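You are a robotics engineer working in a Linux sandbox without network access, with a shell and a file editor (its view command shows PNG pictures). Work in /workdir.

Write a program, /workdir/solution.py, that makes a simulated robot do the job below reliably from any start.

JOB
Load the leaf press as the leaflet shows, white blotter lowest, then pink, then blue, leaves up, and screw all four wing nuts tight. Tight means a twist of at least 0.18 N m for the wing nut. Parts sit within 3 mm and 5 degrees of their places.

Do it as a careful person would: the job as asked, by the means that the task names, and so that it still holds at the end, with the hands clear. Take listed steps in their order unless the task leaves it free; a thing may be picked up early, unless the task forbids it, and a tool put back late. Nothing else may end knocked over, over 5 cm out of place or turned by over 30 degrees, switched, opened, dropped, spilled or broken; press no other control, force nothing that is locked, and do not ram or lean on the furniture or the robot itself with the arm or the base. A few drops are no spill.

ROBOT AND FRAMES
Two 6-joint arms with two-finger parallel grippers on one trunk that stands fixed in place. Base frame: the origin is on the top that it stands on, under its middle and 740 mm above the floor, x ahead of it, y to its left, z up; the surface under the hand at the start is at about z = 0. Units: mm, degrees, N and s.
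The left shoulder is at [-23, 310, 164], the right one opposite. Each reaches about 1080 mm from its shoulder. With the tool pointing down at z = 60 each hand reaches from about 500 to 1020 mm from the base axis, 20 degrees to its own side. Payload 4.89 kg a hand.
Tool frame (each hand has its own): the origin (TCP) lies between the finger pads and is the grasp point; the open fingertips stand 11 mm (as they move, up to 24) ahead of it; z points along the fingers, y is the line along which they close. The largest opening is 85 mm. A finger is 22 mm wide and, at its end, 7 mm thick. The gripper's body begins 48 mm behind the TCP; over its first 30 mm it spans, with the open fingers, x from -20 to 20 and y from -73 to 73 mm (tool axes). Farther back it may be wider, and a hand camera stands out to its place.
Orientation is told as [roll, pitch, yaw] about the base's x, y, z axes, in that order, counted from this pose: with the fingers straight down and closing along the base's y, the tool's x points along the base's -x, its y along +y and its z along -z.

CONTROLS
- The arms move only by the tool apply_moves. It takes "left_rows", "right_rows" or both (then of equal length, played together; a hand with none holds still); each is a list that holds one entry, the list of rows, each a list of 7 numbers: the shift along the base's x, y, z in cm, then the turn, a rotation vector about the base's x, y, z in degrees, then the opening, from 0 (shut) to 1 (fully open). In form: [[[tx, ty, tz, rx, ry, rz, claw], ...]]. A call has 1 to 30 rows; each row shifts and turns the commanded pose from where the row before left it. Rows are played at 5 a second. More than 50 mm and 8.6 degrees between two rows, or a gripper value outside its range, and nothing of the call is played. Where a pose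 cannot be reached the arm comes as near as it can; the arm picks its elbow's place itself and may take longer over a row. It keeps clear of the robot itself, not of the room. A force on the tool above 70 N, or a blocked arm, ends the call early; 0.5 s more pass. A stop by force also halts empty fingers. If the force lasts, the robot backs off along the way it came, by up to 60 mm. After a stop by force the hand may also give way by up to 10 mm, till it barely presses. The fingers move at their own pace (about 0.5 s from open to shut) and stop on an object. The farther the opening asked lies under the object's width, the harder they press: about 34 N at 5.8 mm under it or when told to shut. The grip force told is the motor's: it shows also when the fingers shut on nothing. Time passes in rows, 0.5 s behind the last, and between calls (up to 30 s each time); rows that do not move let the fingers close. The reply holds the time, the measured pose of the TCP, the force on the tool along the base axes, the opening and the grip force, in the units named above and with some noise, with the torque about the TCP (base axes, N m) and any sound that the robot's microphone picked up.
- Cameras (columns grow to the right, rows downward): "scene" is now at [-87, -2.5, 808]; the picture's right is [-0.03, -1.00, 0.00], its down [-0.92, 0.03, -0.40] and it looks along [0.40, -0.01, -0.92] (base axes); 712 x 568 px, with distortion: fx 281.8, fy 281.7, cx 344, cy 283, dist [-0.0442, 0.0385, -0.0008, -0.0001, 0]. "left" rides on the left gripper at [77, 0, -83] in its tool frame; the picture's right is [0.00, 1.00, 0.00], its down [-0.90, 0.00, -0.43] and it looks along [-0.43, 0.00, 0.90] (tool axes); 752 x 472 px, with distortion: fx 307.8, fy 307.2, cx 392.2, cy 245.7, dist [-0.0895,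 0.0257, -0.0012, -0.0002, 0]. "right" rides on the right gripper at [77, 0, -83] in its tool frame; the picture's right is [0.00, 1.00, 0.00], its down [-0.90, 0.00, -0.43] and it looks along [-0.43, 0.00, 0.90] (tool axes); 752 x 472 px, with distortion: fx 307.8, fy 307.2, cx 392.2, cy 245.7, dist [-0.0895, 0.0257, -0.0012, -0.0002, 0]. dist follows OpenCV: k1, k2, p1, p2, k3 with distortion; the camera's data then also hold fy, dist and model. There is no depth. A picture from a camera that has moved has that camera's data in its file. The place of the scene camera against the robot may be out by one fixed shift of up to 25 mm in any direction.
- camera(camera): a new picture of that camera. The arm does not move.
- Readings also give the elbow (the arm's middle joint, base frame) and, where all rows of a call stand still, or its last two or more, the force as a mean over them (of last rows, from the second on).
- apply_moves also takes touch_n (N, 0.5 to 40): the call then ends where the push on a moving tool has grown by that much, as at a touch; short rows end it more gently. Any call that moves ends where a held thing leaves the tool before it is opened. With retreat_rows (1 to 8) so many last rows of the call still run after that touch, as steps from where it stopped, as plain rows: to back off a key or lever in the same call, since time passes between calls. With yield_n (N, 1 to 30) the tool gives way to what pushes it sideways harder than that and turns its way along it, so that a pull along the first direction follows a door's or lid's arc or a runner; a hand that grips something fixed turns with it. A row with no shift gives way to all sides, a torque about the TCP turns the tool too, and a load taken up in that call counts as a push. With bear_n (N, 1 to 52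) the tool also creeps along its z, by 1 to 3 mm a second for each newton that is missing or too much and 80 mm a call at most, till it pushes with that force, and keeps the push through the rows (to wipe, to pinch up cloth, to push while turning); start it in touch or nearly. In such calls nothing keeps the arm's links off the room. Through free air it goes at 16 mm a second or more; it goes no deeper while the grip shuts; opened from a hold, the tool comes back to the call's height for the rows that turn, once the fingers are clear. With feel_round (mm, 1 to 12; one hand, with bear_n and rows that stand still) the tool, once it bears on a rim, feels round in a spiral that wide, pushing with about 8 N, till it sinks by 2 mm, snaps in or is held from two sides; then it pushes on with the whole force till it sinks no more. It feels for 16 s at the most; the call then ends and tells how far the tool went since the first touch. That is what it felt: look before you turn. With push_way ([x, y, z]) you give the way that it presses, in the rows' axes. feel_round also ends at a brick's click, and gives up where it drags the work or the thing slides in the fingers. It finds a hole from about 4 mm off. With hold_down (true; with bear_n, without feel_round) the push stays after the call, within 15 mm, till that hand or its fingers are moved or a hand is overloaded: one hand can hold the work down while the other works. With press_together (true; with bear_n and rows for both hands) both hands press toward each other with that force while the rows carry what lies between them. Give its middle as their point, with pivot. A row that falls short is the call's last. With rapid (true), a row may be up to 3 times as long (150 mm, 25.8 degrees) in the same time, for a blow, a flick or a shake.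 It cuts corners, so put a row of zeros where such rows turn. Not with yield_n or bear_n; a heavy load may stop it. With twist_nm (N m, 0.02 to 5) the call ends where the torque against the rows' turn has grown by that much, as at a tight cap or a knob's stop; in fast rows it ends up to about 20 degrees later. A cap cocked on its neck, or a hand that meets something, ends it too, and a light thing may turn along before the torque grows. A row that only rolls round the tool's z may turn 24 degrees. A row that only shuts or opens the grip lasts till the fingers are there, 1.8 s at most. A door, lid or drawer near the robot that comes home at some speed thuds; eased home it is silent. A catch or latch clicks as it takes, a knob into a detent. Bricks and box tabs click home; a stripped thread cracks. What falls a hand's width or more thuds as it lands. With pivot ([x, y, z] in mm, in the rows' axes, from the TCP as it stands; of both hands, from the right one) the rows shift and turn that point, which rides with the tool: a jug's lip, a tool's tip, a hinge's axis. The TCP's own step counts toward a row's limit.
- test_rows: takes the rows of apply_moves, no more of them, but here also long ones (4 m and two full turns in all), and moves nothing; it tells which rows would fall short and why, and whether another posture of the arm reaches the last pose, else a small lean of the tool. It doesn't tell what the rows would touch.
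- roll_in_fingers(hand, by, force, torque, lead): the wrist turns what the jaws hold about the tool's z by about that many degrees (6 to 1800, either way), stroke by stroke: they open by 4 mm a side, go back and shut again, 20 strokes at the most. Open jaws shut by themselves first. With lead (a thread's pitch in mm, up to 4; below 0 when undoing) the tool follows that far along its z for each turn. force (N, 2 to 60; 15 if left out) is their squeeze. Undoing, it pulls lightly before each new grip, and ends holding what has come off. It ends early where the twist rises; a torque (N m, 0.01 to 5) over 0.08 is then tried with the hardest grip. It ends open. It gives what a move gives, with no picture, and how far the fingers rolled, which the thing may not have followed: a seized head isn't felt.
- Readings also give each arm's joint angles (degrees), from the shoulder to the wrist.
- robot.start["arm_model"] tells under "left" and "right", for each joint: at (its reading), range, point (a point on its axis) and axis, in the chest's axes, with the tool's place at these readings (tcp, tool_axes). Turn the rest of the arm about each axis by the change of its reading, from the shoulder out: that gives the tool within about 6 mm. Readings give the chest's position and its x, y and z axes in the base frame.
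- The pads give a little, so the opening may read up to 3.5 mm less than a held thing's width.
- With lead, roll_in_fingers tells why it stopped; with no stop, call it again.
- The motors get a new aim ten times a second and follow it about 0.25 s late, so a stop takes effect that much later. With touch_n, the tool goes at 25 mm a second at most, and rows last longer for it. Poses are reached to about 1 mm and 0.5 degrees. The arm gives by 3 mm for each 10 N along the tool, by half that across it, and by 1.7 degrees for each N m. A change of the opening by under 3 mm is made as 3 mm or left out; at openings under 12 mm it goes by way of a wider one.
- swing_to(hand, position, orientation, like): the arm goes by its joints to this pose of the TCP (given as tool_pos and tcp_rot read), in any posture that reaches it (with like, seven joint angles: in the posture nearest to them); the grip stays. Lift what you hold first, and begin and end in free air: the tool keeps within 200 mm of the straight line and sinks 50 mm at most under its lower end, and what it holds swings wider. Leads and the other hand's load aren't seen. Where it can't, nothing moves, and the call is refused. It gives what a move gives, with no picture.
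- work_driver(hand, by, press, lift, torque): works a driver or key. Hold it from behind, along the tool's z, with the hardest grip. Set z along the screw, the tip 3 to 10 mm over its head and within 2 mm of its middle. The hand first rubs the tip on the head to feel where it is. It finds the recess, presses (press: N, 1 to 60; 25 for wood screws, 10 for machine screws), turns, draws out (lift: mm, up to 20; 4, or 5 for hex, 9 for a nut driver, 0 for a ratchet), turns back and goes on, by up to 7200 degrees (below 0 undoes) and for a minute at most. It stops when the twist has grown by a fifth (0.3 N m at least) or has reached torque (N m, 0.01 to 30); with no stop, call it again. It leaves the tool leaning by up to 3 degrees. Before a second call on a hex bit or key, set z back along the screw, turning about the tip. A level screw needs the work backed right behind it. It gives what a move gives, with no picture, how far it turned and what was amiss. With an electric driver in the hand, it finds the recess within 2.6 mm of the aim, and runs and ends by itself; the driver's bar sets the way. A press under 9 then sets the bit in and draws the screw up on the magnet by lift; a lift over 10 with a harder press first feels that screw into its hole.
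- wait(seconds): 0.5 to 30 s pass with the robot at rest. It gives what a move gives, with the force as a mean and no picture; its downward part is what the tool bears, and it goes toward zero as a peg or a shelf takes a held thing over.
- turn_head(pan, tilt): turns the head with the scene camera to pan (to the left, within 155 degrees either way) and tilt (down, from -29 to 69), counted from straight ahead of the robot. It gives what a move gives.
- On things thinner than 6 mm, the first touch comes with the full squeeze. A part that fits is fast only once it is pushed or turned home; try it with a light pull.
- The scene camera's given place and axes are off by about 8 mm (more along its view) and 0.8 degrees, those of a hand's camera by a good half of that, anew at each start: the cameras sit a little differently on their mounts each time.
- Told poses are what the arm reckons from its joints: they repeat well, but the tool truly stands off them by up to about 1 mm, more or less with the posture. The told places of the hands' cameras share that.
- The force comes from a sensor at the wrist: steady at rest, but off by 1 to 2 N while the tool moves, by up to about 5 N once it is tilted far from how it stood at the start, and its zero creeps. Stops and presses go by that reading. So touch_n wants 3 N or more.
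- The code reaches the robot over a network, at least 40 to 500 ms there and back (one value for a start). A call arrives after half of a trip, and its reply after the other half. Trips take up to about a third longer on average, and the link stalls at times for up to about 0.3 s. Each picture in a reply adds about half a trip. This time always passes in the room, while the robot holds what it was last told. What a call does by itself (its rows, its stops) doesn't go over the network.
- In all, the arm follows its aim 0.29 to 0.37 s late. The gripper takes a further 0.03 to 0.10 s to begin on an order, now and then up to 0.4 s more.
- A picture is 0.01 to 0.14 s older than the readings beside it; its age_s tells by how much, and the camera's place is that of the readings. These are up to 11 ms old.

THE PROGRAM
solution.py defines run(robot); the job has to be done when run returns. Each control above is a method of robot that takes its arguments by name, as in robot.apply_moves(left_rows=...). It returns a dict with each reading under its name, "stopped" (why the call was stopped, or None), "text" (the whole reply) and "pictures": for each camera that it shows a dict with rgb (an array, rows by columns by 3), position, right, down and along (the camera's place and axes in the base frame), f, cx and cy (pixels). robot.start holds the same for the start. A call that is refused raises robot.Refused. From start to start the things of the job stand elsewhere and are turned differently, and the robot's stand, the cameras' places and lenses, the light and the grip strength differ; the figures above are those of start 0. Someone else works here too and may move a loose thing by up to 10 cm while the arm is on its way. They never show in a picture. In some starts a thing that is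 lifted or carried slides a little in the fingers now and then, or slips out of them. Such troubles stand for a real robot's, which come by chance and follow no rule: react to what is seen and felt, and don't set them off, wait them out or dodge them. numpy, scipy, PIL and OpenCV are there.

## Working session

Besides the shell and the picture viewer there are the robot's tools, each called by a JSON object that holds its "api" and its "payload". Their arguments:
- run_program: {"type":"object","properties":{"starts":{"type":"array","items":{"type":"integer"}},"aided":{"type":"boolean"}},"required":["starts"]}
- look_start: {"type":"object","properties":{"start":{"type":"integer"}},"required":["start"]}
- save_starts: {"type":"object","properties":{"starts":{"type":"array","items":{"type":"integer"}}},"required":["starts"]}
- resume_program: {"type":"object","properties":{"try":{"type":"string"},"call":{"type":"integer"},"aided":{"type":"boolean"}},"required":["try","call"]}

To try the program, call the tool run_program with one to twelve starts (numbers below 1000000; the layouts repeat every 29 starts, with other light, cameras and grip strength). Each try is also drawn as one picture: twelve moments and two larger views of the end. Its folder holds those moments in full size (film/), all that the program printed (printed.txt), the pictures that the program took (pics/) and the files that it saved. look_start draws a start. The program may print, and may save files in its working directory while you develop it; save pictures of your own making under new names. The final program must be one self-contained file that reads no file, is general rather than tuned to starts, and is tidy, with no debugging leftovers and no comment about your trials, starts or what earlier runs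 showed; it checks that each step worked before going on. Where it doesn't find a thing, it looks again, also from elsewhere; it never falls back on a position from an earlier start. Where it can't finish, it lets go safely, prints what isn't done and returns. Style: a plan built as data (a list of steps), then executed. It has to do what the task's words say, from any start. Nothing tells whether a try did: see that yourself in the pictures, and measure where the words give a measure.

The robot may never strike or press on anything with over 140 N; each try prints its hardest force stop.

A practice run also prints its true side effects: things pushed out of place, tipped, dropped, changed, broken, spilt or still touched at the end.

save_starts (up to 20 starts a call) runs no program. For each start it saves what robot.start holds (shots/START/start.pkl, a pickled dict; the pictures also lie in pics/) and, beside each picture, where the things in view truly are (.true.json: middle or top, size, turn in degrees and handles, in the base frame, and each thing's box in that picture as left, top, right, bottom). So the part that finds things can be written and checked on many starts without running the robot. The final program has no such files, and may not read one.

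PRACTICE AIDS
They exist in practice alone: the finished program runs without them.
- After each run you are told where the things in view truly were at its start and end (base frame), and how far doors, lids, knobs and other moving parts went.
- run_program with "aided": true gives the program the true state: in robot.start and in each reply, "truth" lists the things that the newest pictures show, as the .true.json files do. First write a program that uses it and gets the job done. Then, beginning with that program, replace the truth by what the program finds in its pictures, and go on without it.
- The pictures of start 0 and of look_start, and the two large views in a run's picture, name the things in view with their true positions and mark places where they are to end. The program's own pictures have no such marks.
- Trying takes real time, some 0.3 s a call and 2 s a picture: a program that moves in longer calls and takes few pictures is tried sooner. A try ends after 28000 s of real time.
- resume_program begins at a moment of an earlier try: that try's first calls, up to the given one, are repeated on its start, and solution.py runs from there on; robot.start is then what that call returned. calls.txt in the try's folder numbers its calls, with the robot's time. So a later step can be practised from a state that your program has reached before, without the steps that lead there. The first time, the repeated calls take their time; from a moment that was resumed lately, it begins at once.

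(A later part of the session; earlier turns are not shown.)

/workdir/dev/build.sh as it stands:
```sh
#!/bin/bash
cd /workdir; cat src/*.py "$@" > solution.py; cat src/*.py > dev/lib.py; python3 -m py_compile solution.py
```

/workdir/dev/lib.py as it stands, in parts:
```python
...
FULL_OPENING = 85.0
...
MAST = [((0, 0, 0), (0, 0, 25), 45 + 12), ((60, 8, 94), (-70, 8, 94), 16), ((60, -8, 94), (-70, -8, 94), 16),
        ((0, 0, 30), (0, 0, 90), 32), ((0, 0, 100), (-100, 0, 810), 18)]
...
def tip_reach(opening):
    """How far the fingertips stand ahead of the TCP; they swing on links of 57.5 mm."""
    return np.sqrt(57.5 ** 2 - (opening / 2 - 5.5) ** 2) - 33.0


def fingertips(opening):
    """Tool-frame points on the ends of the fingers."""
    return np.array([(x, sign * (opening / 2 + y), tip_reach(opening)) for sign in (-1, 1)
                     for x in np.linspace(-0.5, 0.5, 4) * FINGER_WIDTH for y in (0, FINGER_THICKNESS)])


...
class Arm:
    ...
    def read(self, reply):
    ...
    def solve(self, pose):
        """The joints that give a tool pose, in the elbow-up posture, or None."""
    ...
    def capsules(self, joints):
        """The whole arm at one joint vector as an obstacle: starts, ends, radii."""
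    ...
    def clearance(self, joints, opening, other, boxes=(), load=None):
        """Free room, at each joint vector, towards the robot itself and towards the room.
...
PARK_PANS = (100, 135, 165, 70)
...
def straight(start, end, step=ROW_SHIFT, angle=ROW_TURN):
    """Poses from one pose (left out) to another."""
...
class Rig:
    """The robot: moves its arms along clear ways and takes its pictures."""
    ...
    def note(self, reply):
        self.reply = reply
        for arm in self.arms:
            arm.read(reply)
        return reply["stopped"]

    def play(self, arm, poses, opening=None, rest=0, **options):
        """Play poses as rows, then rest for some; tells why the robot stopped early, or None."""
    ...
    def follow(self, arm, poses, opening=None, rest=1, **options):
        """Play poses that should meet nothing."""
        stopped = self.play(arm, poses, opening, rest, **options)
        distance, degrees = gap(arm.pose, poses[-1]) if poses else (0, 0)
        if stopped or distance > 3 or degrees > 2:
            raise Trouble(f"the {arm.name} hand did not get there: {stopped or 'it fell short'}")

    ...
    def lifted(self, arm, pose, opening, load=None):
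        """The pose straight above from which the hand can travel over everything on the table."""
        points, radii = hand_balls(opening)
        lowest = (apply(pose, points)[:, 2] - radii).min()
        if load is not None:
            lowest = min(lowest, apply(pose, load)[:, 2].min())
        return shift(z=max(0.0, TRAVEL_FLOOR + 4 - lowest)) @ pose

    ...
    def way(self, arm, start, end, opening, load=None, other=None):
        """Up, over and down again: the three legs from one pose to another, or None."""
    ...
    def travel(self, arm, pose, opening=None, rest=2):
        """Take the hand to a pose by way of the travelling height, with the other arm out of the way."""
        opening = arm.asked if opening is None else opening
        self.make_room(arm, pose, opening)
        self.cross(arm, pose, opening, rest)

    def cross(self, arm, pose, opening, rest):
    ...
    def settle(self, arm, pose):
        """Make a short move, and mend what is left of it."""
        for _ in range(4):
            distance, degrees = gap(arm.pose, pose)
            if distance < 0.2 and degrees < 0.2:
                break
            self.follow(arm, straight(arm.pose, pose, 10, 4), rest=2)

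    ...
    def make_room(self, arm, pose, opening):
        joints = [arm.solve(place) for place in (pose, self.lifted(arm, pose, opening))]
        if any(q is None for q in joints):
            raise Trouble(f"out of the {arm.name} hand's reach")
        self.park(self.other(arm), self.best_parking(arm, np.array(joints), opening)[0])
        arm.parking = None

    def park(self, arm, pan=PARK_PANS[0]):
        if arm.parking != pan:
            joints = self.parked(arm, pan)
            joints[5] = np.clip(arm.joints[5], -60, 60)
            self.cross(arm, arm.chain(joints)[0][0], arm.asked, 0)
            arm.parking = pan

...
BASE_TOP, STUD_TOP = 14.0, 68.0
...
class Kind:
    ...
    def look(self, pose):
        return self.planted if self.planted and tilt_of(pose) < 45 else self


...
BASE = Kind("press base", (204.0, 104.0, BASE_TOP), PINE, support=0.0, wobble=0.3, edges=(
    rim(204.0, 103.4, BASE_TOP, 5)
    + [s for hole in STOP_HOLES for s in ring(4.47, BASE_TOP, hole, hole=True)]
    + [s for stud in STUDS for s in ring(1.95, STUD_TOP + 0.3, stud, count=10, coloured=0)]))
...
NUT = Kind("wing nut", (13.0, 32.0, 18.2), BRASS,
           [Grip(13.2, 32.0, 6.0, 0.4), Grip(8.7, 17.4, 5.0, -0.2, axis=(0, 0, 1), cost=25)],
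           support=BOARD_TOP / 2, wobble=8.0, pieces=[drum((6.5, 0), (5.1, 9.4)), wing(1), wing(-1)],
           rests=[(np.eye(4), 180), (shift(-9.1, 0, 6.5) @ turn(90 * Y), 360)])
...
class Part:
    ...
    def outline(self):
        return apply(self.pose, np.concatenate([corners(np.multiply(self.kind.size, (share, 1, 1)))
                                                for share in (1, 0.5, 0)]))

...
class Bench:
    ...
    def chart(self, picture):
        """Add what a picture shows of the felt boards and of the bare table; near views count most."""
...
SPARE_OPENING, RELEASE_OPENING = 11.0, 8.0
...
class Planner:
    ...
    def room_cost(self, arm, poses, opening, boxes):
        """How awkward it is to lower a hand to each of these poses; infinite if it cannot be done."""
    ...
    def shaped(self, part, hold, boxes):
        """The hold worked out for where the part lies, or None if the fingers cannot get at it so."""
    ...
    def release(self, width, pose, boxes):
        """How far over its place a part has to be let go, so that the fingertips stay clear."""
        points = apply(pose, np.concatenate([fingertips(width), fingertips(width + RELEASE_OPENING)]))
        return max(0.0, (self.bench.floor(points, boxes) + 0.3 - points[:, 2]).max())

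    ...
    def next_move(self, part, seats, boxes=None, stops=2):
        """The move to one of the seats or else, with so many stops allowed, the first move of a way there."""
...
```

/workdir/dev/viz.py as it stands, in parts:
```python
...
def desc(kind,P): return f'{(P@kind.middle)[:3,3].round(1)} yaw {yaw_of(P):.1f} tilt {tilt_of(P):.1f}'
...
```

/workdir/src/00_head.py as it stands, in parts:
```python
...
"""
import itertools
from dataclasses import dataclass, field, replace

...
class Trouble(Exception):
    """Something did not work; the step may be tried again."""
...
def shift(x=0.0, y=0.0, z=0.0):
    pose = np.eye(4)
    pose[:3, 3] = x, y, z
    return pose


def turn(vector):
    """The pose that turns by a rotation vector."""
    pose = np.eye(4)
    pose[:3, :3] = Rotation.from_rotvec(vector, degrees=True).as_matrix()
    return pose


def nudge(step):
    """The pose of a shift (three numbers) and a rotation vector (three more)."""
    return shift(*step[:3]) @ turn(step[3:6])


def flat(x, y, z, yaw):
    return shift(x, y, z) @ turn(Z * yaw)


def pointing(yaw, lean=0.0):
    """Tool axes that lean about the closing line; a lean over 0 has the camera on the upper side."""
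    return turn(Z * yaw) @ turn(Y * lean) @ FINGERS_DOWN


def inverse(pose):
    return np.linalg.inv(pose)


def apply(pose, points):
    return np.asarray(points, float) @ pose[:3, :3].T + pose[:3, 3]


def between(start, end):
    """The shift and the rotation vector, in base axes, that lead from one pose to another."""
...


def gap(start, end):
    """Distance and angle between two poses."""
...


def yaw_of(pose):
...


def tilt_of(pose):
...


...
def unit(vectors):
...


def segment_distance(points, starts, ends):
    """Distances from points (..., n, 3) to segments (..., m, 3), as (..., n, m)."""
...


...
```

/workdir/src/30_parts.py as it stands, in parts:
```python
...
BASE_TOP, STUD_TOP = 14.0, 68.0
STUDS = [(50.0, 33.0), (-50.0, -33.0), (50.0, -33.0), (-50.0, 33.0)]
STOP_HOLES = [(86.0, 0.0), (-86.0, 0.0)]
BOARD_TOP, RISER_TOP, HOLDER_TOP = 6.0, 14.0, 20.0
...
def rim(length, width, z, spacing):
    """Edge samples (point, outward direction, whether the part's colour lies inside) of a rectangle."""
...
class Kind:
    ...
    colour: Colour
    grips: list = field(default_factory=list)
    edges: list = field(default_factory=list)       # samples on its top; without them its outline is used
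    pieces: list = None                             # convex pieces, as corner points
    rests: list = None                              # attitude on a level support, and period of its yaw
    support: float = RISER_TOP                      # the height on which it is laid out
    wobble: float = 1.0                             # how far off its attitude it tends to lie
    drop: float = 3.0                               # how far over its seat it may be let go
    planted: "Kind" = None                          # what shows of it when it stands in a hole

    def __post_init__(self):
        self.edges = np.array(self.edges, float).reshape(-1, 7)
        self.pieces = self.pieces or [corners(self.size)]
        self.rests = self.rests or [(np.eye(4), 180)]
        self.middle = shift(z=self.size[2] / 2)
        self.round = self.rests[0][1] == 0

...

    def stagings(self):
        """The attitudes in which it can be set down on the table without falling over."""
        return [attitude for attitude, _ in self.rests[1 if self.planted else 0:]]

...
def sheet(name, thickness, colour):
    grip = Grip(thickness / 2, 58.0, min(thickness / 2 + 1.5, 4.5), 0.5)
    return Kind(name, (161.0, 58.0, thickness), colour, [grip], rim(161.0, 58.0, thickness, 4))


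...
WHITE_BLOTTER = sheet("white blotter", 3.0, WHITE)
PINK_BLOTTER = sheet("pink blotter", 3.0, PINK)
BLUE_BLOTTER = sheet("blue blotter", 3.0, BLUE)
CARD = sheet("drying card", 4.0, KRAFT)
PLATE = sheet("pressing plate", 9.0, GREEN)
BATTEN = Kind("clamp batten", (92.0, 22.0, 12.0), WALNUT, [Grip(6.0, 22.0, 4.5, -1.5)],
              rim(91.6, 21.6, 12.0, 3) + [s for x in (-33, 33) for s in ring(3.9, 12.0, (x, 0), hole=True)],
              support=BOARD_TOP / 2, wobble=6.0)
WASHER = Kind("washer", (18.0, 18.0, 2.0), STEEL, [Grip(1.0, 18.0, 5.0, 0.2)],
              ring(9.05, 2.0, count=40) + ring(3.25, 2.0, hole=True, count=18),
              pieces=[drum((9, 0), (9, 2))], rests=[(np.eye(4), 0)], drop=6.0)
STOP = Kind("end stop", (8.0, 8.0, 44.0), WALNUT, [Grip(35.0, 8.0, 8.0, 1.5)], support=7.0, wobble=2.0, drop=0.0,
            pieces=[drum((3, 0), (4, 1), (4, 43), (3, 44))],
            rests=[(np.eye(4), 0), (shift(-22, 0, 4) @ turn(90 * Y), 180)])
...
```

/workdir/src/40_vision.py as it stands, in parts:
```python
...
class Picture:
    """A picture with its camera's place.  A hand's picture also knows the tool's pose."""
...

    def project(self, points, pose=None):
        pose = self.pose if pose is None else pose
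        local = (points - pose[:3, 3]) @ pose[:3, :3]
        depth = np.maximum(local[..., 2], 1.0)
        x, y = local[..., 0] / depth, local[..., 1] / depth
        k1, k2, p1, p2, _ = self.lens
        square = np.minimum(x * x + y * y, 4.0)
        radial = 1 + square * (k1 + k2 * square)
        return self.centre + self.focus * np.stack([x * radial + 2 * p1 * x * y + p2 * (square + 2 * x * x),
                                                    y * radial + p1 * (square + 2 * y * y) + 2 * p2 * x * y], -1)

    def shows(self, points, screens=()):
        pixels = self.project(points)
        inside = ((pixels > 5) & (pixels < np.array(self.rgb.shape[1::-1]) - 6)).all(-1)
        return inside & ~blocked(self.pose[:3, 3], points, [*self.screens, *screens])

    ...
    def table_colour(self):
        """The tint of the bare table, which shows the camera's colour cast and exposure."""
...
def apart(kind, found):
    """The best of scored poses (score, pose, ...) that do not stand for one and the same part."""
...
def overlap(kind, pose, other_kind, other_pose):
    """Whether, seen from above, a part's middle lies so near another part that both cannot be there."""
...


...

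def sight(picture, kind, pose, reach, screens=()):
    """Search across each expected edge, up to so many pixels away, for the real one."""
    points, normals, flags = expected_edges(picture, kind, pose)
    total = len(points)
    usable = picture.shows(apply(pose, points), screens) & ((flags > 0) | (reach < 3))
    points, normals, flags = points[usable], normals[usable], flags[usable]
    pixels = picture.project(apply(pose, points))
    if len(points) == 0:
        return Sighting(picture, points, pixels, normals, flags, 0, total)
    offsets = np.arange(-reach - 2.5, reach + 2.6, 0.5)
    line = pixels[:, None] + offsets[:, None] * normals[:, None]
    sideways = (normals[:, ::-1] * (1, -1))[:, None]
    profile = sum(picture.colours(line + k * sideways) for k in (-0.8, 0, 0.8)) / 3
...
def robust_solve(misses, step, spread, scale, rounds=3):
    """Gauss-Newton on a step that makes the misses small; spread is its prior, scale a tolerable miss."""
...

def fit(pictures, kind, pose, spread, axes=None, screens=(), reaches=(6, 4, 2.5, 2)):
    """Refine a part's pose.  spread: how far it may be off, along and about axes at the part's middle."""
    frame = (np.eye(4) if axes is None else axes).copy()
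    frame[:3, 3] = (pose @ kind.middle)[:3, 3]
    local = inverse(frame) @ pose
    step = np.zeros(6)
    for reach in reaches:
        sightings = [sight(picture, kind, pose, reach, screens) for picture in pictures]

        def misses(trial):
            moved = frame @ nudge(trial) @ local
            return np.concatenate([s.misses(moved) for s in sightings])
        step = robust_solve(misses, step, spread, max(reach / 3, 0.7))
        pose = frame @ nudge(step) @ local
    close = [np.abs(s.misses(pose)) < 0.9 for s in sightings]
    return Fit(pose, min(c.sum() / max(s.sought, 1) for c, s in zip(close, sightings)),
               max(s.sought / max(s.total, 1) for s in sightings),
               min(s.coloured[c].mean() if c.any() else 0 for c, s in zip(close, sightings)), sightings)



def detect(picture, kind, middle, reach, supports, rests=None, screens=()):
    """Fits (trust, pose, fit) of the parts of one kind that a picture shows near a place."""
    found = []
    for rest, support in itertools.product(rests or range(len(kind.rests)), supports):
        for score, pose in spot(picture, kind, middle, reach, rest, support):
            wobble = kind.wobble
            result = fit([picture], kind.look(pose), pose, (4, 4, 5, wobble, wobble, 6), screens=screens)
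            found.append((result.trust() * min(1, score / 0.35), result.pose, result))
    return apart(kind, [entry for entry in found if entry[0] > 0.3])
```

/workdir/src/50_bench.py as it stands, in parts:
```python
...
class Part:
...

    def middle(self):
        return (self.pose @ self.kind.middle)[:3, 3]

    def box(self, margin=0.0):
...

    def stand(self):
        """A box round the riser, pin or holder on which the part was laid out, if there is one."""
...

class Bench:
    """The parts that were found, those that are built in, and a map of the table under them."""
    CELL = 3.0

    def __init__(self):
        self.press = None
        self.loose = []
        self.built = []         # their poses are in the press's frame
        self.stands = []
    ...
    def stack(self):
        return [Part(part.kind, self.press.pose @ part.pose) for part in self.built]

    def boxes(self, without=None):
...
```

```bash
cd /workdir
cat > src/60_looking.py <<'E'

# ----------------------------------------------------------------------------------- looking

CAMERA_PLACE = np.array([77.0, 0.0, -83.0])
SIGHT_LINE = unit(np.array([-0.33, 0.0, 0.94]))     # passes the picture's middle on the side away from the fingers
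SWEEPS = (([(130, 110), (350, 40), (340, 320), (330, 620), (170, 640)], 320),
          ([(80, 250), (230, 130), (420, 170), (260, 300), (420, 440), (230, 480), (380, 720), (100, 620)], 250),
          ([(120, 60), (300, 60), (180, 260), (440, 320), (260, 520), (400, 600), (160, 740)], 280))
SURE = 0.7              # the trust in a fit from which on it is taken for the part


def viewpoints(rig, arm, target, distance, leans=(20, 5, 35, -12)):
    """Tool poses, the handiest first, from which a hand's camera has a free view of a point."""
    other = rig.other(arm).capsules(rig.other(arm).joints)
    screens = [np.concatenate([a, b]) for a, b in zip(other, map(np.array, zip(*MAST)))]
    found = []
    for (rank, lean), yaw in itertools.product(enumerate(leans), range(0, 360, 20)):
        pose = pointing(yaw, lean)
        pose[:3, 3] = target - pose[:3, :3] @ (CAMERA_PLACE + distance * SIGHT_LINE)
        pose = rig.lifted(arm, pose, FULL_OPENING)
        joints = arm.solve(pose)
        if joints is None or arm.clearance(joints, FULL_OPENING, other)[0][0] < 8:
            continue
        ray = np.linspace(target, apply(pose, CAMERA_PLACE), 12)
        if (segment_distance(ray, *screens[:2]) - screens[2]).min() > -5:
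            found.append((60 * rank + np.abs(joints - arm.joints) @ (1, 1, 1, 1, 1, 0.5), pose))
    return [pose for _, pose in sorted(found, key=lambda entry: entry[0])]


def varied(poses, count):
    """So many of the poses, beginning with the first, that are turned as differently as can be."""
    chosen = poses[:1]
    while len(chosen) < min(count, len(poses)):
        chosen.append(max(poses, key=lambda pose: min(gap(pose, earlier)[1] for earlier in chosen)))
    return chosen


class Scout:
    """Finds and measures things with the hands' cameras."""

    def __init__(self, rig, bench):
        self.rig, self.bench = rig, bench

    def snap(self, arm):
        return Picture(self.rig.robot.camera(camera=arm.name)["pictures"][arm.name], arm)

    def views(self, arm, target, distance, count=1):
        """Pictures of a point from up to so many sides."""
        other = self.rig.other(arm)
        self.rig.park(other, other.parking or PARK_PANS[0])
        for pose in varied(viewpoints(self.rig, arm, target, distance), count):
            try:
                self.rig.travel(arm, pose, FULL_OPENING)
            except Trouble:
                continue
            yield self.snap(arm)

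    # -- the table as a whole

    def sweep(self, targets, distance):
        """Pictures of the whole table; each hand takes its own half."""
        pictures = []
        for arm in sorted(self.rig.arms, key=lambda arm: arm.parking is not None):
            side = np.sign(arm.root[1])
            taken = [picture for x, y in targets for picture in self.views(arm, np.array([x, side * y, 10.0]), distance)]
            if arm.grey is None and taken:
                arm.grey = np.median([picture.grey for picture in taken[:3]], 0)
            for picture in taken:
                picture.grey = picture.table_colour()
            pictures += taken
        return pictures

    def candidates(self, pictures, kind, middle=None, reach=330, supports=None):
        """Parts of a kind (trust, pose, fit) that the pictures show where no other part is known to be."""
        taken = self.bench.loose + self.bench.stack()
        found = [entry for picture in pictures for entry in detect(
            picture, kind, picture.aim() if middle is None else middle, reach, supports or [kind.support])]
        return [entry for entry in apart(kind, found)
                if not any(clash(Part(kind, entry[1]), part) for part in taken)]

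    def take_stock(self, pictures, wanted, least=0.45, **where):
        """Enter the parts that are still missing, the large ones first."""
        for kind in sorted(wanted, key=lambda kind: -np.prod(kind.size)):
            missing = wanted[kind] - len(self.bench.of_kind(kind))
            for trust, pose, _ in self.candidates(pictures, kind, **where)[:missing] if missing > 0 else []:
                if trust > least:
                    self.bench.add(Part(kind, pose))

    def find_press(self, pictures, **where):
        found = self.candidates(pictures, BASE, **where)
        if not found or found[0][0] < 0.5:
            raise Trouble("the press base was not found")
        self.bench.press = Part(BASE, found[0][1])

    # -- the cameras' true places

    def sight_press(self, arm):
        """Sightings of the bare press base from several sides."""
        sightings = []
        for picture in self.views(arm, self.bench.press.middle(), 215, 5):
            found = detect(picture, BASE, self.bench.press.middle(), 150, [0.0])
            if found and found[0][0] > SURE:
                pose = min((found[0][1] @ turn(Z * half) for half in (0, 180)),
                           key=lambda pose: gap(pose, self.bench.press.pose)[1])
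                sightings.append(sight(picture, BASE, pose, 2))
        if len(sightings) < 4:
            raise Trouble(f"the {arm.name} camera did not see enough of the press base")
        return sightings

    def calibrate(self, arm, sightings, height, doubt):
        """Solve for the camera's true place and for the press, whose top is at about that height."""
        x, y, _ = self.bench.press.pose[:3, 3]
        level = flat(x, y, height - BASE_TOP, yaw_of(self.bench.press.pose))

        def misses(step):
            return np.concatenate([s.misses(level @ nudge(step[6:]), s.picture.told @ nudge(step[:6]))
                                   for s in sightings])
        step = np.zeros(12)
        for scale in (60, 10, 2, 0.7):
            step = robust_solve(misses, step, (6, 6, 8, 1, 1, 1, 50, 50, doubt, 0.1, 0.1, 20), scale)
        if np.mean(np.abs(misses(step)) < 0.9) < 0.8:
            raise Trouble(f"the {arm.name} camera's views of the press base do not agree")
        arm.eye = nudge(step[:6])
        self.bench.press.pose = level @ nudge(step[6:])

    # -- single things

    def measure_press(self, pictures, load=None):
        """Refresh the press's pose; tells whether the pictures show it where it was."""
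        boxes = [part.box(1.5) for part in self.bench.stack()]
        pictures = [picture.behind(boxes + ([load.moved(picture.tool).box(2.5)] if load else []))
                    for picture in pictures]
        result = fit(pictures, BASE, self.bench.press.pose, (3, 3, 0.7, 0.1, 0.1, 2))
        log('press', desc(BASE, result.pose), 'q %.2f s %.2f c %.2f' % (result.quality, result.shown, result.colour))
        if result.trust(0.3) > SURE:
            x, y, z = result.pose[:3, 3]
            self.bench.press.pose = flat(x, y, z, yaw_of(result.pose))
        return result.trust(0.3) > SURE

    def refit(self, part, pictures):
        """The best fit of a loose part at about its known pose."""
        kind = part.kind
        wobble, best = kind.wobble, None
        rolls = (0, 20, -20) if kind is NUT and tilt_of(part.pose) > 45 else (0,)
        for roll in rolls:
            result = fit(pictures, kind.look(part.pose), part.pose @ turn(Z * roll), (3, 3, 3, wobble, wobble, 4),
                         reaches=(10, 6, 4, 2.5, 2))
            if best is None or result.trust() > best.trust():
                best = result
        return best

    def measure_held(self, arm, picture):
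        """Refresh the pose of what the hand holds; tells whether it was seen."""
        part, best = arm.held, None
        for along, down, tip in [(0, 0, 0)] + list(itertools.product((0, 5, -5), (0, 4), (0, 8, -8, 18, -18)))[1:]:
            pad = shift(z=tip_reach(part.width) - 5)
            guess = picture.tool @ pad @ shift(along, 0, down) @ turn(Y * tip) @ inverse(pad) @ part.pose
            result = fit([picture], part.kind, guess, (2, 0.5, 1, 1, 3, 1), axes=picture.tool, reaches=(7, 4, 2.5, 2))
            if best is None or result.trust(0.3) > best.trust(0.3):
                best = result
            if best.trust(0.3) > 0.8:
                break
        log('held', *[v.round(2) for v in between(part.pose, inverse(picture.tool) @ best.pose)],
            'q %.2f s %.2f c %.2f' % (best.quality, best.shown, best.colour))
        if best.trust(0.3) > 0.55:
            part.pose = inverse(picture.tool) @ best.pose
        return best.trust(0.3) > 0.55
E
python3 - <<'E'
p='/workdir/src/40_vision.py'; s=open(p).read()
s=s.replace('''    def project(self, points, pose=None):''','''    def behind(self, boxes):
        """The same picture, with what these boxes hide left out."""
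        picture = copy.copy(self)
        picture.screens = self.screens + boxes
        return picture

    def aim(self):
        """The point of the table in the picture's middle."""
        return self.pose[:3, 3] - self.pose[:3, 2] * self.pose[2, 3] / self.pose[2, 2]

    def project(self, points, pose=None):''')
s=s.replace('''    def shows(self, points, screens=()):''','''    def shows(self, points):''').replace("[*self.screens, *screens])","self.screens)")
s=s.replace("def sight(picture, kind, pose, reach, screens=()):","def sight(picture, kind, pose, reach):").replace("picture.shows(apply(pose, points), screens)","picture.shows(apply(pose, points))")
s=s.replace("axes=None, screens=(), reaches","axes=None, reaches").replace("sight(picture, kind, pose, reach, screens) for","sight(picture, kind, pose, reach) for")
s=s.replace("supports, rests=None, screens=()):","supports):").replace("rests or range(len(kind.rests))","range(len(kind.rests))").replace(", screens=screens)",")").replace("sightings)\n\n\n\ndef detect","sightings)\n\n\ndef detect")
open(p,'w').write(s)
p='/workdir/src/00_head.py'; s=open(p).read()
s=s.replace("import itertools\nfrom dataclasses","import copy\nimport itertools\nfrom collections import Counter\nfrom dataclasses")
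open(p,'w').write(s)
p='/workdir/src/50_bench.py'; s=open(p).read()
s=s.replace('''    def middle(self):
''','''    def moved(self, frame):
        return Part(self.kind, frame @ self.pose)

    def middle(self):
''')
s=s.replace('''        return [Part(part.kind, self.press.pose @ part.pose) for part in self.built]
''','''        return [part.moved(self.press.pose) for part in self.built]

    def of_kind(self, kind):
        return [part for part in self.loose if part.kind is kind]

    def add(self, part):
        self.loose.append(part)
        self.stands += part.stand()
''')
s=s.replace('''class Bench:''','''def clash(part, other):
    """Whether a part that seems to be seen would be in the same place as a known one."""
    return overlap(part.kind, part.pose, other.kind, other.pose)


class Bench:''')
open(p,'w').write(s)
E
cat /tmp/det.py | head -40
```

```text
import sys; sys.path.insert(0,'/workdir/dev')
from viz import *
KINDS=[BASE,WHITE_BLOTTER,PINK_BLOTTER,BLUE_BLOTTER,CARD,PLATE,BATTEN,WASHER,STOP,NUT]
def work(s):
    cv2.setNumThreads(1)
    P,A,truth,st=survey_pics(s); out=[e for e in pickle.load(open(f'/tmp/det{s}.pkl','rb')) if e[1] not in (8,)]; tt={}
    for a in A.values():
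        a.grey=np.median([p.grey for p in P if p.arm is a][:3],0)
    for i,p in enumerate(P):
        p.grey=p.table_colour()
        c=p.pose[:3,3]
        for ki,kind in enumerate(KINDS):
            if ki not in (8,): continue
            t=time.time()
            for tr,pose,f in detect(p,kind,c,280,[kind.support],[0]):
                out.append((i,ki,0,tr/f.trust()*.6,f.pose,f.quality,f.shown,f.colour))
            tt[kind.name]=tt.get(kind.name,0)+time.time()-t
    pickle.dump(out,open(f'/tmp/det{s}.pkl','wb')); return s,{k:round(v,1) for k,v in tt.items()}
if __name__=='__main__':
    import multiprocessing as mp
    with mp.Pool(2) as pool:
        for r in pool.imap(work,map(int,sys.argv[1:])): print(r)
```

```bash
cd /workdir && python3 - <<'E'
p='/workdir/src/40_vision.py'; s=open(p).read()
s=s.replace("def detect(picture, kind, middle, reach, supports):","def detect(picture, kind, middle, reach, astray=False):")
s=s.replace("for rest, support in itertools.product(range(len(kind.rests)), supports):","for rest, support in kind.lodgings(astray):")
open(p,'w').write(s)
p='/workdir/src/30_parts.py'; s=open(p).read()
s=s.replace('''    def stagings(self):''','''    def lodgings(self, astray):
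        """How it may be found (rest, height): as it is laid out and, if astray, anywhere on the table."""
        rests = range(len(self.rests))
        laid_out = {(rest, self.support) for rest in rests[:1 if self.planted else None]}
        return sorted(laid_out | {(rest, BOARD_TOP / 2) for rest in rests if astray})

    def stagings(self):''')
open(p,'w').write(s)
p='/workdir/src/60_looking.py'; s=open(p).read()
s=s.replace("middle=None, reach=330, supports=None)","middle=None, reach=280, astray=False)").replace("reach, supports or [kind.support])]","reach, astray)]").replace("150, [0.0])","150)")
s=s.replace('''    # -- the table as a whole
''','''    def aside(self, arm, pose, target, opening, offsets):
        """A picture of a point from one side of a pose, taken at travelling height; None if there is no room."""
        load = None if arm.held is None else arm.held.outline()
        across = unit(pose[:3, 1] * (1, 1, 0))
        other = self.rig.other(arm)
        self.rig.make_room(arm, pose, opening)
        places = []
        for (back, side), sign in itertools.product(offsets, (1, -1)):
            place = shift(*(back * np.cross(Z, across) + sign * side * across)) @ pose
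            place = self.rig.lifted(arm, place, opening, load)
            ray, joints = apply(inverse(place), target) - CAMERA_PLACE, arm.solve(place)
            if joints is not None and unit(ray * (1, 0, 1)) @ SIGHT_LINE > 0.88:
                room = arm.clearance(joints, opening, other.capsules(other.joints), load=load)[0][0]
                places += [(len(places) // 2 - min(room, 40) / 15, place)] if room > 3 else []
        for _, place in sorted(places, key=lambda entry: entry[0])[:2]:
            try:
                self.rig.cross(arm, place, opening, 2)
            except Slipped:
                raise
            except Trouble:
                continue
            return self.snap(arm)
        return None

    # -- the table as a whole
''')
open(p,'w').write(s)
E
cat > src/70_skills.py <<'E'

# ------------------------------------------------------------------------------------ skills

GIVE = 0.3              # mm by which the arm yields to a newton along the tool


class Worker:
    """Carries out the steps of the plan."""

    def __init__(self, robot):
        self.rig, self.bench = Rig(robot), Bench()
        self.planner, self.scout = Planner(self.rig, self.bench), Scout(self.rig, self.bench)
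        self.wanted = Counter(step.kind for step in PLAN if isinstance(step, Place))

    def lower(self, arm, pose, step, touch, opening=None):
        """Go straight to a pose in short rows; tells whether something was met on the way."""
        stopped = self.rig.play(arm, straight(arm.pose, pose, step, 2), opening, rest=1, touch_n=touch)
        log('lower', arm.name, (arm.pose[:3, 3] - pose[:3, 3]).round(2), arm.force, stopped)
        return bool(stopped)

    def rise(self, arm, height, step=5.0, opening=None):
        self.rig.follow(arm, straight(arm.pose, shift(z=height) @ arm.pose, step), opening, rest=0)

    def grip(self, arm, opening):
        self.rig.play(arm, [], opening, rest=1)

    # -- getting to know the table

    def survey(self):
        rig, bench, scout = self.rig, self.bench, self.scout
        pictures = scout.sweep(*SWEEPS[0])
        scout.find_press(pictures)
        for arm in sorted(rig.arms, key=lambda arm: arm.parking is not None):
            sightings = scout.sight_press(arm)
            scout.calibrate(arm, sightings, BASE_TOP, 1.0)
            log('eye', arm.name, *[v.round(2) for v in between(np.eye(4), arm.eye)], desc(BASE, bench.press.pose))
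            scout.calibrate(arm, sightings, self.feel_press(arm), 0.02)
            log('eye', arm.name, *[v.round(2) for v in between(np.eye(4), arm.eye)], desc(BASE, bench.press.pose))
        for picture in pictures:
            bench.chart(picture)
        scout.take_stock(pictures, self.wanted)
        for part in bench.loose:
            log('found', part.kind.name, desc(part.kind, part.pose))

    def feel_press(self, arm):
        """The height of the press base's top, as the fingertips feel it."""
        opening, boxes = 12.0, self.bench.boxes()
        poses = [self.bench.press.pose @ shift(z=BASE_TOP + 4 + tip_reach(opening)) @ pointing(yaw) for yaw in (0, 180)]
        pose = min(poses, key=lambda pose: self.planner.room_cost(arm, [pose], opening, boxes))
        self.rig.travel(arm, shift(z=15) @ pose, opening)
        if self.lower(arm, pose, 5, 4) or not self.lower(arm, shift(z=-8) @ pose, 0.6, 4):
            raise Trouble("the press base is not at the height that the pictures show")
        self.rig.play(arm, [], rest=2)
        log('felt', arm.pose[2, 3] - tip_reach(arm.opening), arm.force, arm.opening)
        height = arm.pose[2, 3] - tip_reach(arm.opening)
        self.rise(arm, 10)
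        return height

    # -- taking a part

    def approach(self, part, hold):
        """Bring the open hand over a part and measure the part; tells whether it is where it was thought."""
        arm, scout = hold.arm, self.scout
        opening = hold.grip.width + SPARE_OPENING
        picture = scout.aside(arm, part.pose @ hold.tool, part.middle(), opening, ((60, 60), (0, 70)))
        picture = picture or next(scout.views(arm, part.middle(), 200), None)
        if picture is None:
            raise Trouble(f"the {part.kind.name} cannot be seen from anywhere")
        first = scout.refit(part, [picture])
        log('first', desc(part.kind, first.pose), 'q %.2f s %.2f c %.2f' % (first.quality, first.shown, first.colour))
        if first.trust(0.5) < 0.6:
            return False
        part.pose = first.pose
        hold = self.planner.shaped(part, hold, self.bench.boxes(part)) or hold
        pose = part.pose @ hold.tool
        tips = apply(pose, fingertips(opening))[:, 2].min()
        self.rig.travel(arm, shift(z=max(part.outline()[:, 2].max() + 12, 30) - tips) @ pose, opening)
        second = scout.refit(part, [picture, scout.snap(arm)])
        log('second', desc(part.kind, second.pose), 'q %.2f s %.2f c %.2f' % (second.quality, second.shown, second.colour))
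        part.pose = second.pose
        return second.trust(0.5) > 0.55

    def pick(self, part, hold):
        rig, arm, width = self.rig, hold.arm, hold.grip.width
        if not self.approach(part, hold):
            raise Trouble("not there")
        hold = self.planner.shaped(part, hold, self.bench.boxes(part))
        if hold is None:
            raise Trouble(f"the fingers cannot get at the {part.kind.name}")
        pose = part.pose @ hold.tool
        rig.settle(arm, shift(z=arm.pose[2, 3] - pose[2, 3]) @ pose)
        if self.lower(arm, pose, 4, 5):
            self.rise(arm, 20)
            raise Trouble(f"the fingers met something beside the {part.kind.name}")
        self.grip(arm, width - part.kind.pinch)
        log('gripped', arm.opening, arm.squeeze, arm.force, (arm.pose[:3, 3] - pose[:3, 3]).round(2))
        if arm.squeeze < 8 or arm.opening > width + 1.5:
            self.grip(arm, width + SPARE_OPENING)
            self.rise(arm, 20)
            raise Trouble(f"the fingers did not close on the {part.kind.name}")
        arm.held = Part(part.kind, inverse(arm.pose) @ part.pose, arm.opening)
        self.bench.loose.remove(part)
        self.rise(arm, 16, 4)

    # -- putting it down

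    def let_go(self, arm):
        part, arm.held = arm.held, None
        self.grip(arm, part.width + RELEASE_OPENING)
        self.rise(arm, 12, 4)

    def set_down(self, arm, target):
        rig, part = self.rig, arm.held
        rig.travel(arm, shift(z=15) @ target @ inverse(part.pose))
        self.scout.measure_held(arm, self.scout.snap(arm))
        pose = target @ inverse(part.pose)
        pose = shift(z=self.planner.release(part.width, pose, self.bench.boxes())) @ pose
        rig.settle(arm, shift(z=12) @ pose)
        self.lower(arm, pose, 1.2, 3)
        self.let_go(arm)
        self.bench.loose.append(Part(part.kind, target))
        return self.bench.loose[-1]

    def line_up(self, arm, seat, entry):
        """Bring the held part over its seat, a little above the height where it enters; gives the tool's last pose."""
        rig, bench, scout, part = self.rig, self.bench, self.scout, arm.held

        def goal():
            return bench.press.pose @ seat @ inverse(part.pose)
        side = 95 if part.kind.size[1] > 40 else 60
        picture = scout.aside(arm, goal(), bench.press.middle(), arm.asked, ((0, side), (40, side)))
        if picture is None or not scout.measure_press([picture], part):
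            raise Trouble("press not seen")
        if not scout.measure_held(arm, picture):
            raise Trouble("held part not seen")
        over = shift(z=entry + 5 - seat[2, 3])
        rig.travel(arm, over @ goal())
        second = scout.snap(arm)
        scout.measure_held(arm, second)
        scout.measure_press([picture, second], part)
        rig.settle(arm, over @ goal())
        log('lined', *[v.round(2) for v in between(over @ goal(), arm.pose)])
        return goal()

    def insert(self, arm, seat):
        part = arm.held
        pose = self.line_up(arm, seat, BASE_TOP if part.kind is STOP else STUD_TOP)
        drop = self.planner.release(part.width, pose, self.bench.boxes())
        log('drop', drop)
        if part.kind is NUT:
            return self.screw_on(arm, pose)
        self.lower(arm, shift(z=drop - (0 if drop else 2)) @ pose, 2, 4)
        if arm.pose[2, 3] > pose[2, 3] + drop + 3:
            raise Trouble("stuck")
        self.let_go(arm)
        self.bench.built.append(Part(part.kind, seat))
        self.rise(arm, 40, 20)
        picture = self.scout.snap(arm)
        result = fit([picture], part.kind.look(seat), self.bench.press.pose @ seat, (2, 2, 3, 2, 2, 2))
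        log('placed', desc(part.kind, inverse(self.bench.press.pose) @ result.pose), 'q %.2f s %.2f c %.2f' % (result.quality, result.shown, result.colour))

    def screw_on(self, arm, pose):
        raise Trouble("nut")

    def place(self, step):
        part = min(self.bench.of_kind(step.kind), key=lambda part: np.linalg.norm(part.middle() - self.bench.press.middle()))
        for _ in range(4):
            move = self.planner.next_move(part, step.seats())
            log('move', move.hold.arm.name, move.hold.lean, move.hold.grounded, move.seated)
            self.pick(part, move.hold)
            if move.seated:
                return self.insert(move.hold.arm, move.target)
            part = self.set_down(move.hold.arm, move.target)
E
cat > src/80_plan.py <<'E'

# -------------------------------------------------------------------------------------- plan

@dataclass(frozen=True)
class Place:
    """Put a part of a kind at a place in the press's frame."""
    kind: Kind
    place: tuple
    height: float
    yaw: float = 0.0

    def __str__(self):
        return f"place the {self.kind.name} at {self.place}"

    def seats(self):
        turns = range(0, 360, 30) if self.kind.round or self.kind is NUT else (0, 180)
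        return [flat(*self.place, self.height, self.yaw + more) for more in turns]

    def do(self, worker):
        worker.place(self)


@dataclass(frozen=True)
class Task:
    what: str
    skill: callable

    def __str__(self):
        return self.what

    def do(self, worker):
        self.skill(worker)


MIDDLE = (0, 0)
PLAN = [
    Task("find the press and its parts", Worker.survey),
    *(Place(STOP, hole, 2) for hole in STOP_HOLES),
    Place(WHITE_BLOTTER, MIDDLE, 14), Place(CARD, MIDDLE, 17),
    Place(PINK_BLOTTER, MIDDLE, 21), Place(CARD, MIDDLE, 24),
    Place(BLUE_BLOTTER, MIDDLE, 28), Place(CARD, MIDDLE, 31),
    Place(PLATE, MIDDLE, 35),
    Place(BATTEN, (50, 0), 44, yaw=90), Place(BATTEN, (-50, 0), 44, yaw=90),
    *(Place(WASHER, stud, 56) for stud in STUDS),
    *(Place(NUT, stud, 58) for stud in STUDS),
]
E
python3 - <<'E'
p='/workdir/src/30_parts.py'; s=open(p).read()
s=s.replace('''    planted: "Kind" = None ''','''    pinch: float = 5.0                              # how far under its width the fingers are told to go
    planted: "Kind" = None ''')
s=s.replace("rim(161.0, 58.0, thickness, 4))","rim(161.0, 58.0, thickness, 4), pinch=3.0)")
open(p,'w').write(s)
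E
cat > dev/trace.py <<'E'

# ---- development only
import pickle, time, os, traceback
np.set_printoptions(suppress=True, precision=2, linewidth=200)
def desc(kind,P): return f'{(P@kind.middle)[:3,3].round(2)} yaw {yaw_of(P):.1f} tilt {tilt_of(P):.1f}'
class Tap:
    calls=0; clock=0; pics=0
    def __init__(s,r): s.r=r; s.start=r.start; s.Refused=r.Refused
    def __getattr__(s,n):
        f=getattr(s.r,n)
        def g(**k):
            out=f(**k); Tap.calls+=1; Tap.clock=out.get('clock',Tap.clock)
            if n=='camera': Tap.pics+=1
            return out
        return g
def log(*a): print(f'[{Tap.calls} {Tap.clock:.0f}s p{Tap.pics}]',*a,flush=True)
def save(w,name):
    r=w.rig.robot; w.rig.robot=None; rep=w.rig.reply; w.rig.reply=None
    names={id(v):k for k,v in globals().items() if isinstance(v,Kind)}
    st=dict(arms=[{k:(v if k!='held' or v is None else (names[id(v.kind)],v.pose,v.width)) for k,v in a.__dict__.items()} for a in w.rig.arms],
        bench={k:v for k,v in w.bench.__dict__.items() if k in('stands','sums','boards')},
        parts={k:[(names[id(p.kind)],p.pose) for p in v] for k,v in dict(loose=w.bench.loose,built=w.bench.built,press=[w.bench.press]).items()},calls=Tap.calls,pics=Tap.pics)
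    st['bench']['sums']=np.float32(st['bench']['sums'])
    pickle.dump(st,open(name+'.pkl','wb')); w.rig.robot=r; w.rig.reply=rep
    log('saved',name)
def restore(robot,path):
    st=pickle.load(open(path,'rb')); G=globals(); start=robot.start
    robot.start=pickle.load(open('/workdir/shots/0/start.pkl','rb')); w=Worker(robot); robot.start=start
    for a,d in zip(w.rig.arms,st['arms']):
        a.__dict__.update(d)
        if a.held: a.held=Part(G[a.held[0]],*a.held[1:])
    w.bench.__dict__.update(st['bench']); P={k:[Part(G[n],p) for n,p in v] for k,v in st['parts'].items()}
    w.bench.loose,w.bench.built,w.bench.press=P['loose'],P['built'],P['press'][0]
    Tap.calls=st['calls']; Tap.pics=st['pics']
    if start and 'left_tool_pos' in start: w.rig.note(dict(start,stopped=None))
    return w
E
cat > dev/r1.py <<'E'
def run(robot):
    w=Worker(Tap(robot))
    try:
        for i,step in enumerate(PLAN):
            log('STEP',i,step); step.do(w); w.rig.play(w.rig.arms[0],[]); save(w,f's{i+1}')
    except Exception: traceback.print_exc(); print(traceback.format_exc()); save(w,'end')
E
dev/build.sh dev/trace.py dev/r1.py
```

```text
(no output)
```

{"api": "run_program", "payload": {"starts": [0]}}

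```text
start 0: the program ran to its end; ended at 173 s after 60 calls; force stops 0; side effects: none; picture: runs/013_start0/film.png
truly, at the start (base frame, mm): leaf press base middle [257.0, -84.0, 34.0], turned 55.0 degrees; end stop middle [259.0, 133.0, 29.0], turned -94.0 degrees; ivy blotter middle [422.0, 144.0, 16.0], turned -4.0 degrees; drying card middle [425.0, -458.0, 16.0], turned 0.0 degrees; fern blotter middle [434.0, 319.0, 16.0], turned -4.0 degrees; drying card middle [425.0, -282.0, 16.0], turned 0.0 degrees; willow blotter middle [428.0, 232.0, 16.0], turned -4.0 degrees; drying card middle [425.0, -370.0, 16.0], turned 0.0 degrees; pressing plate middle [289.0, 284.0, 19.0], turned -94.0 degrees; clamp batten middle [294.0, -280.0, 12.0], turned -112.0 degrees; clamp batten middle [90.0, -274.0, 6.0], turned 136.0 degrees; wide washer middle [226.0, 351.0, 15.0], turned -94.0 degrees; wide washer middle [223.0, 301.0, 15.0], turned -94.0 degrees; wide washer middle [219.0, 252.0, 15.0], turned -94.0 degrees; wide washer middle [215.0, 202.0, 15.0], turned -94.0 degrees; wing nut middle [314.0, -425.0, 13.0], turned -143.0 degrees
truly, at the end (base frame, mm): leaf press base middle [257.0, -84.0, 34.0], turned 55.0 degrees; end stop middle [304.0, 154.0, 29.0], turned -94.0 degrees; end stop middle [259.0, 133.0, 29.0], turned -94.0 degrees; ivy blotter middle [422.0, 144.0, 16.0], turned -4.0 degrees; drying card middle [425.0, -458.0, 16.0], turned 0.0 degrees; fern blotter middle [434.0, 319.0, 16.0], turned -4.0 degrees; drying card middle [425.0, -282.0, 16.0], turned 0.0 degrees; willow blotter middle [428.0, 232.0, 16.0], turned -4.0 degrees; drying card middle [425.0, -370.0, 16.0], turned 0.0 degrees; pressing plate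 middle [289.0, 284.0, 19.0], turned -94.0 degrees; clamp batten middle [294.0, -280.0, 12.0], turned -112.0 degrees; clamp batten middle [90.0, -274.0, 6.0], turned 136.0 degrees; wide washer middle [226.0, 351.0, 15.0], turned -94.0 degrees; wide washer middle [223.0, 301.0, 15.0], turned -94.0 degrees; wide washer middle [219.0, 252.0, 15.0], turned -94.0 degrees; wide washer middle [215.0, 202.0, 15.0], turned -94.0 degrees
7 139s p20] found drying card [ 423.12 -280.12   16.67] yaw 0.1 tilt 0.3
[57 139s p20] found drying card [ 424.48 -368.68   16.29] yaw 0.1 tilt 0.3
[57 139s p20] found drying card [ 424.16 -456.63   16.84] yaw 0.1 tilt 0.3
[57 139s p20] found white blotter [420.45 143.32  16.73] yaw -4.0 tilt 0.8
[57 139s p20] found pink blotter [432.84 318.88  15.88] yaw -4.1 tilt 0.1
[57 139s p20] found blue blotter [426.87 231.85  16.26] yaw -4.1 tilt 0.5
[57 139s p20] found clamp batten [ 292.34 -283.23    8.29] yaw 68.4 tilt 0.9
[57 139s p20] found clamp batten [  90.05 -272.22    8.54] yaw 134.8 tilt 2.3
[57 139s p20] found wing nut [ 313.65 -426.61    8.99] yaw -59.0 tilt 98.2
[57 139s p20] found wing nut [ 216.17 -430.27    8.96] yaw -6.4 tilt 84.0
[57 139s p20] found wing nut [ 312.11 -380.77   11.97] yaw -83.2 tilt 97.0
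[57 139s p20] found wing nut [ 254.89 -508.81   12.72] yaw 105.2 tilt 1.8
[57 139s p20] found end stop [257.16 133.53  27.28] yaw 0.7 tilt 1.4
[57 139s p20] found end stop [302.48 155.34  25.68] yaw 0.7 tilt 0.7
[57 139s p20] found washer [213.75 201.3   16.63] yaw -0.0 tilt 0.1
[57 139s p20] found washer [217.43 251.08  15.91] yaw -0.0 tilt 0.2
[57 139s p20] found washer [224.14 349.81  16.75] yaw -0.0 tilt 0.5
[57 139s p20] found washer [221.64 300.87  15.52] yaw -0.0 tilt 0.4
[58 170s p20] saved s1
[58 170s p20] STEP 1 place the end stop at (86.0, 0.0)
[58 170s p20] move left 0 False True
[60 173s p21] first [257.96 133.3   26.35] yaw 0.6 tilt 1.4 q 0.96 s 0.48 c 0.04
Traceback (most recent call last):
  File "solution.py", line 1693, in run
    log('STEP',i,step); step.do(w); w.rig.play(w.rig.arms[0],[]); save(w,f's{i+1}')
                        ~~~~~~~^^^
  File "solution.py", line 1626, in do
    worker.place(self)
    ~~~~~~~~~~~~^^^^^^
  File "solution.py", line 1603, in place
    self.pick(part, move.hold)
    ~~~~~~~~~^^^^^^^^^^^^^^^^^
  File "solution.py", line 1519, in pick
    raise Trouble("not there")
<run_path>.Trouble: not there
Traceback (most recent call last):
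  File "solution.py", line 1693, in run
    log('STEP',i,step); step.do(w); w.rig.play(w.rig.arms[0],[]); save(w,f's{i+1}')
                        ~~~~~~~^^^
  File "solution.py", line 1626, in do
    worker.place(self)
    ~~~~~~~~~~~~^^^^^^
  File "solution.py", line 1603, in place
    self.pick(part, move.hold)
    ~~~~~~~~~^^^^^^^^^^^^^^^^^
  File "solution.py", line 1519, in pick
    raise Trouble("not there")
<run_path>.Trouble: not there

[60 173s p21] saved end
```

```bash
cd /workdir && head -14 runs/013_start0/printed.txt; ls runs/013_start0 runs/013_start0/pics | head -70; tail -8 runs/013_start0/calls.txt | cut -c1-200
```

```text
[0 0s p0] STEP 0 find the press and its parts
[33 74s p15] eye right [ 0.42 -6.48  6.05] [ 0.06  0.25 -0.18] [255.85 -84.11   6.25] yaw 54.7 tilt 0.1
[35 78s p15] lower right [-0.19  0.23  0.25] [0.3 0.1 0.4] None
[36 81s p15] lower right [-0.19  0.13  4.25] [0.7 0.2 1.2] stopped in row 11 (right hand): the force on the tool changed by as much as was asked; the commanded pose now lies on the row's line, as far along as the tool got
[37 82s p15] felt 13.501065227258337 [0.7 0.4 0.9] 11.7
[38 84s p15] eye right [ 0.41 -6.47  5.83] [ 0.05  0.25 -0.2 ] [255.87 -84.08   6.49] yaw 54.7 tilt 0.1
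[52 129s p20] eye left [-2.43  0.21  9.8 ] [-0.18 -0.01 -0.44] [256.1  -84.32   6.36] yaw 54.6 tilt 0.1
[54 134s p20] lower left [ 0.64  0.24 -0.06] [-0.3 -0.7  0.1] None
[55 137s p20] lower left [ 0.64 -0.26  4.24] [-0.2 -0.5  1. ] stopped in row 10 (left hand): the force on the tool changed by as much as was asked; the commanded pose now lies on the row's line, as far along as the tool got
[56 138s p20] felt 13.603674030421736 [-0.1 -0.2  1.2] 12.3
[57 139s p20] eye left [-2.51  0.27  9.58] [-0.18  0.01 -0.46] [256.09 -84.32   6.59] yaw 54.6 tilt 0.1
[57 139s p20] found pressing plate [288.04 283.38  16.03] yaw 86.0 tilt 0.9
[57 139s p20] found drying card [ 423.12 -280.12   16.67] yaw 0.1 tilt 0.3
[57 139s p20] found drying card [ 424.48 -368.68   16.29] yaw 0.1 tilt 0.3
runs/013_start0:
calls.txt
end.pkl
film
film.png
pics
printed.txt
s1.pkl
solution.py

runs/013_start0/pics:
000_left.json
000_left.png
000_right.json
000_right.png
000_scene.json
000_scene.png
004_left.json
004_left.png
006_left.json
006_left.png
009_left.json
009_left.png
011_left.json
011_left.png
014_left.json
014_left.png
018_right.json
018_right.png
020_right.json
020_right.png
023_right.json
023_right.png
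025_right.json
025_right.png
028_right.json
028_right.png
031_right.json
031_right.png
034_right.json
034_right.png
038_right.json
038_right.png
041_right.json
041_right.png
044_right.json
044_right.png
056_left.json
056_left.png
059_left.json
059_left.png
063_left.json
063_left.png
067_left.json
067_left.png
069_left.json
069_left.png
079_left.json
079_left.png
53 132.7 s apply_moves
54 134.4 s apply_moves
55 136.9 s apply_moves
56 138.2 s apply_moves
57 139.3 s apply_moves
58 170.2 s apply_moves
59 173.2 s apply_moves
60 173.3 s camera
```

View /workdir/runs/013_start0/pics/079_left.png

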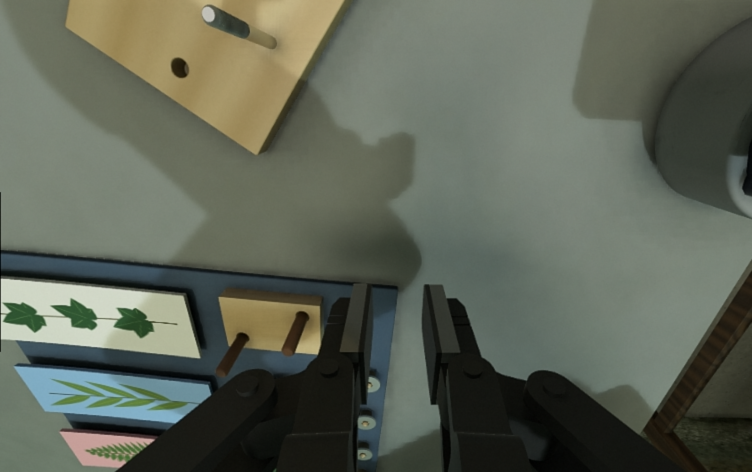

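```bash
cd /workdir && cat runs/013_start0/pics/079_left.json; python3 -c "
import cv2,numpy as np
im=cv2.imread('runs/013_start0/pics/079_left.png'); print(im.shape)"
```

```text
{"position": [197.1, -4.4, 188.9], "right": [-0.9999, -0.0144, -0.0025], "down": [-0.0142, 0.9014, 0.4328], "along": [-0.004, 0.4328, -0.9015], "f": 307.8, "cx": 392.2, "cy": 245.7, "fy": 307.2, "dist": [-0.0895, 0.0257, -0.0012, -0.0002, 0], "model": "radial", "age_s": 0.041}(472, 752, 3)
```

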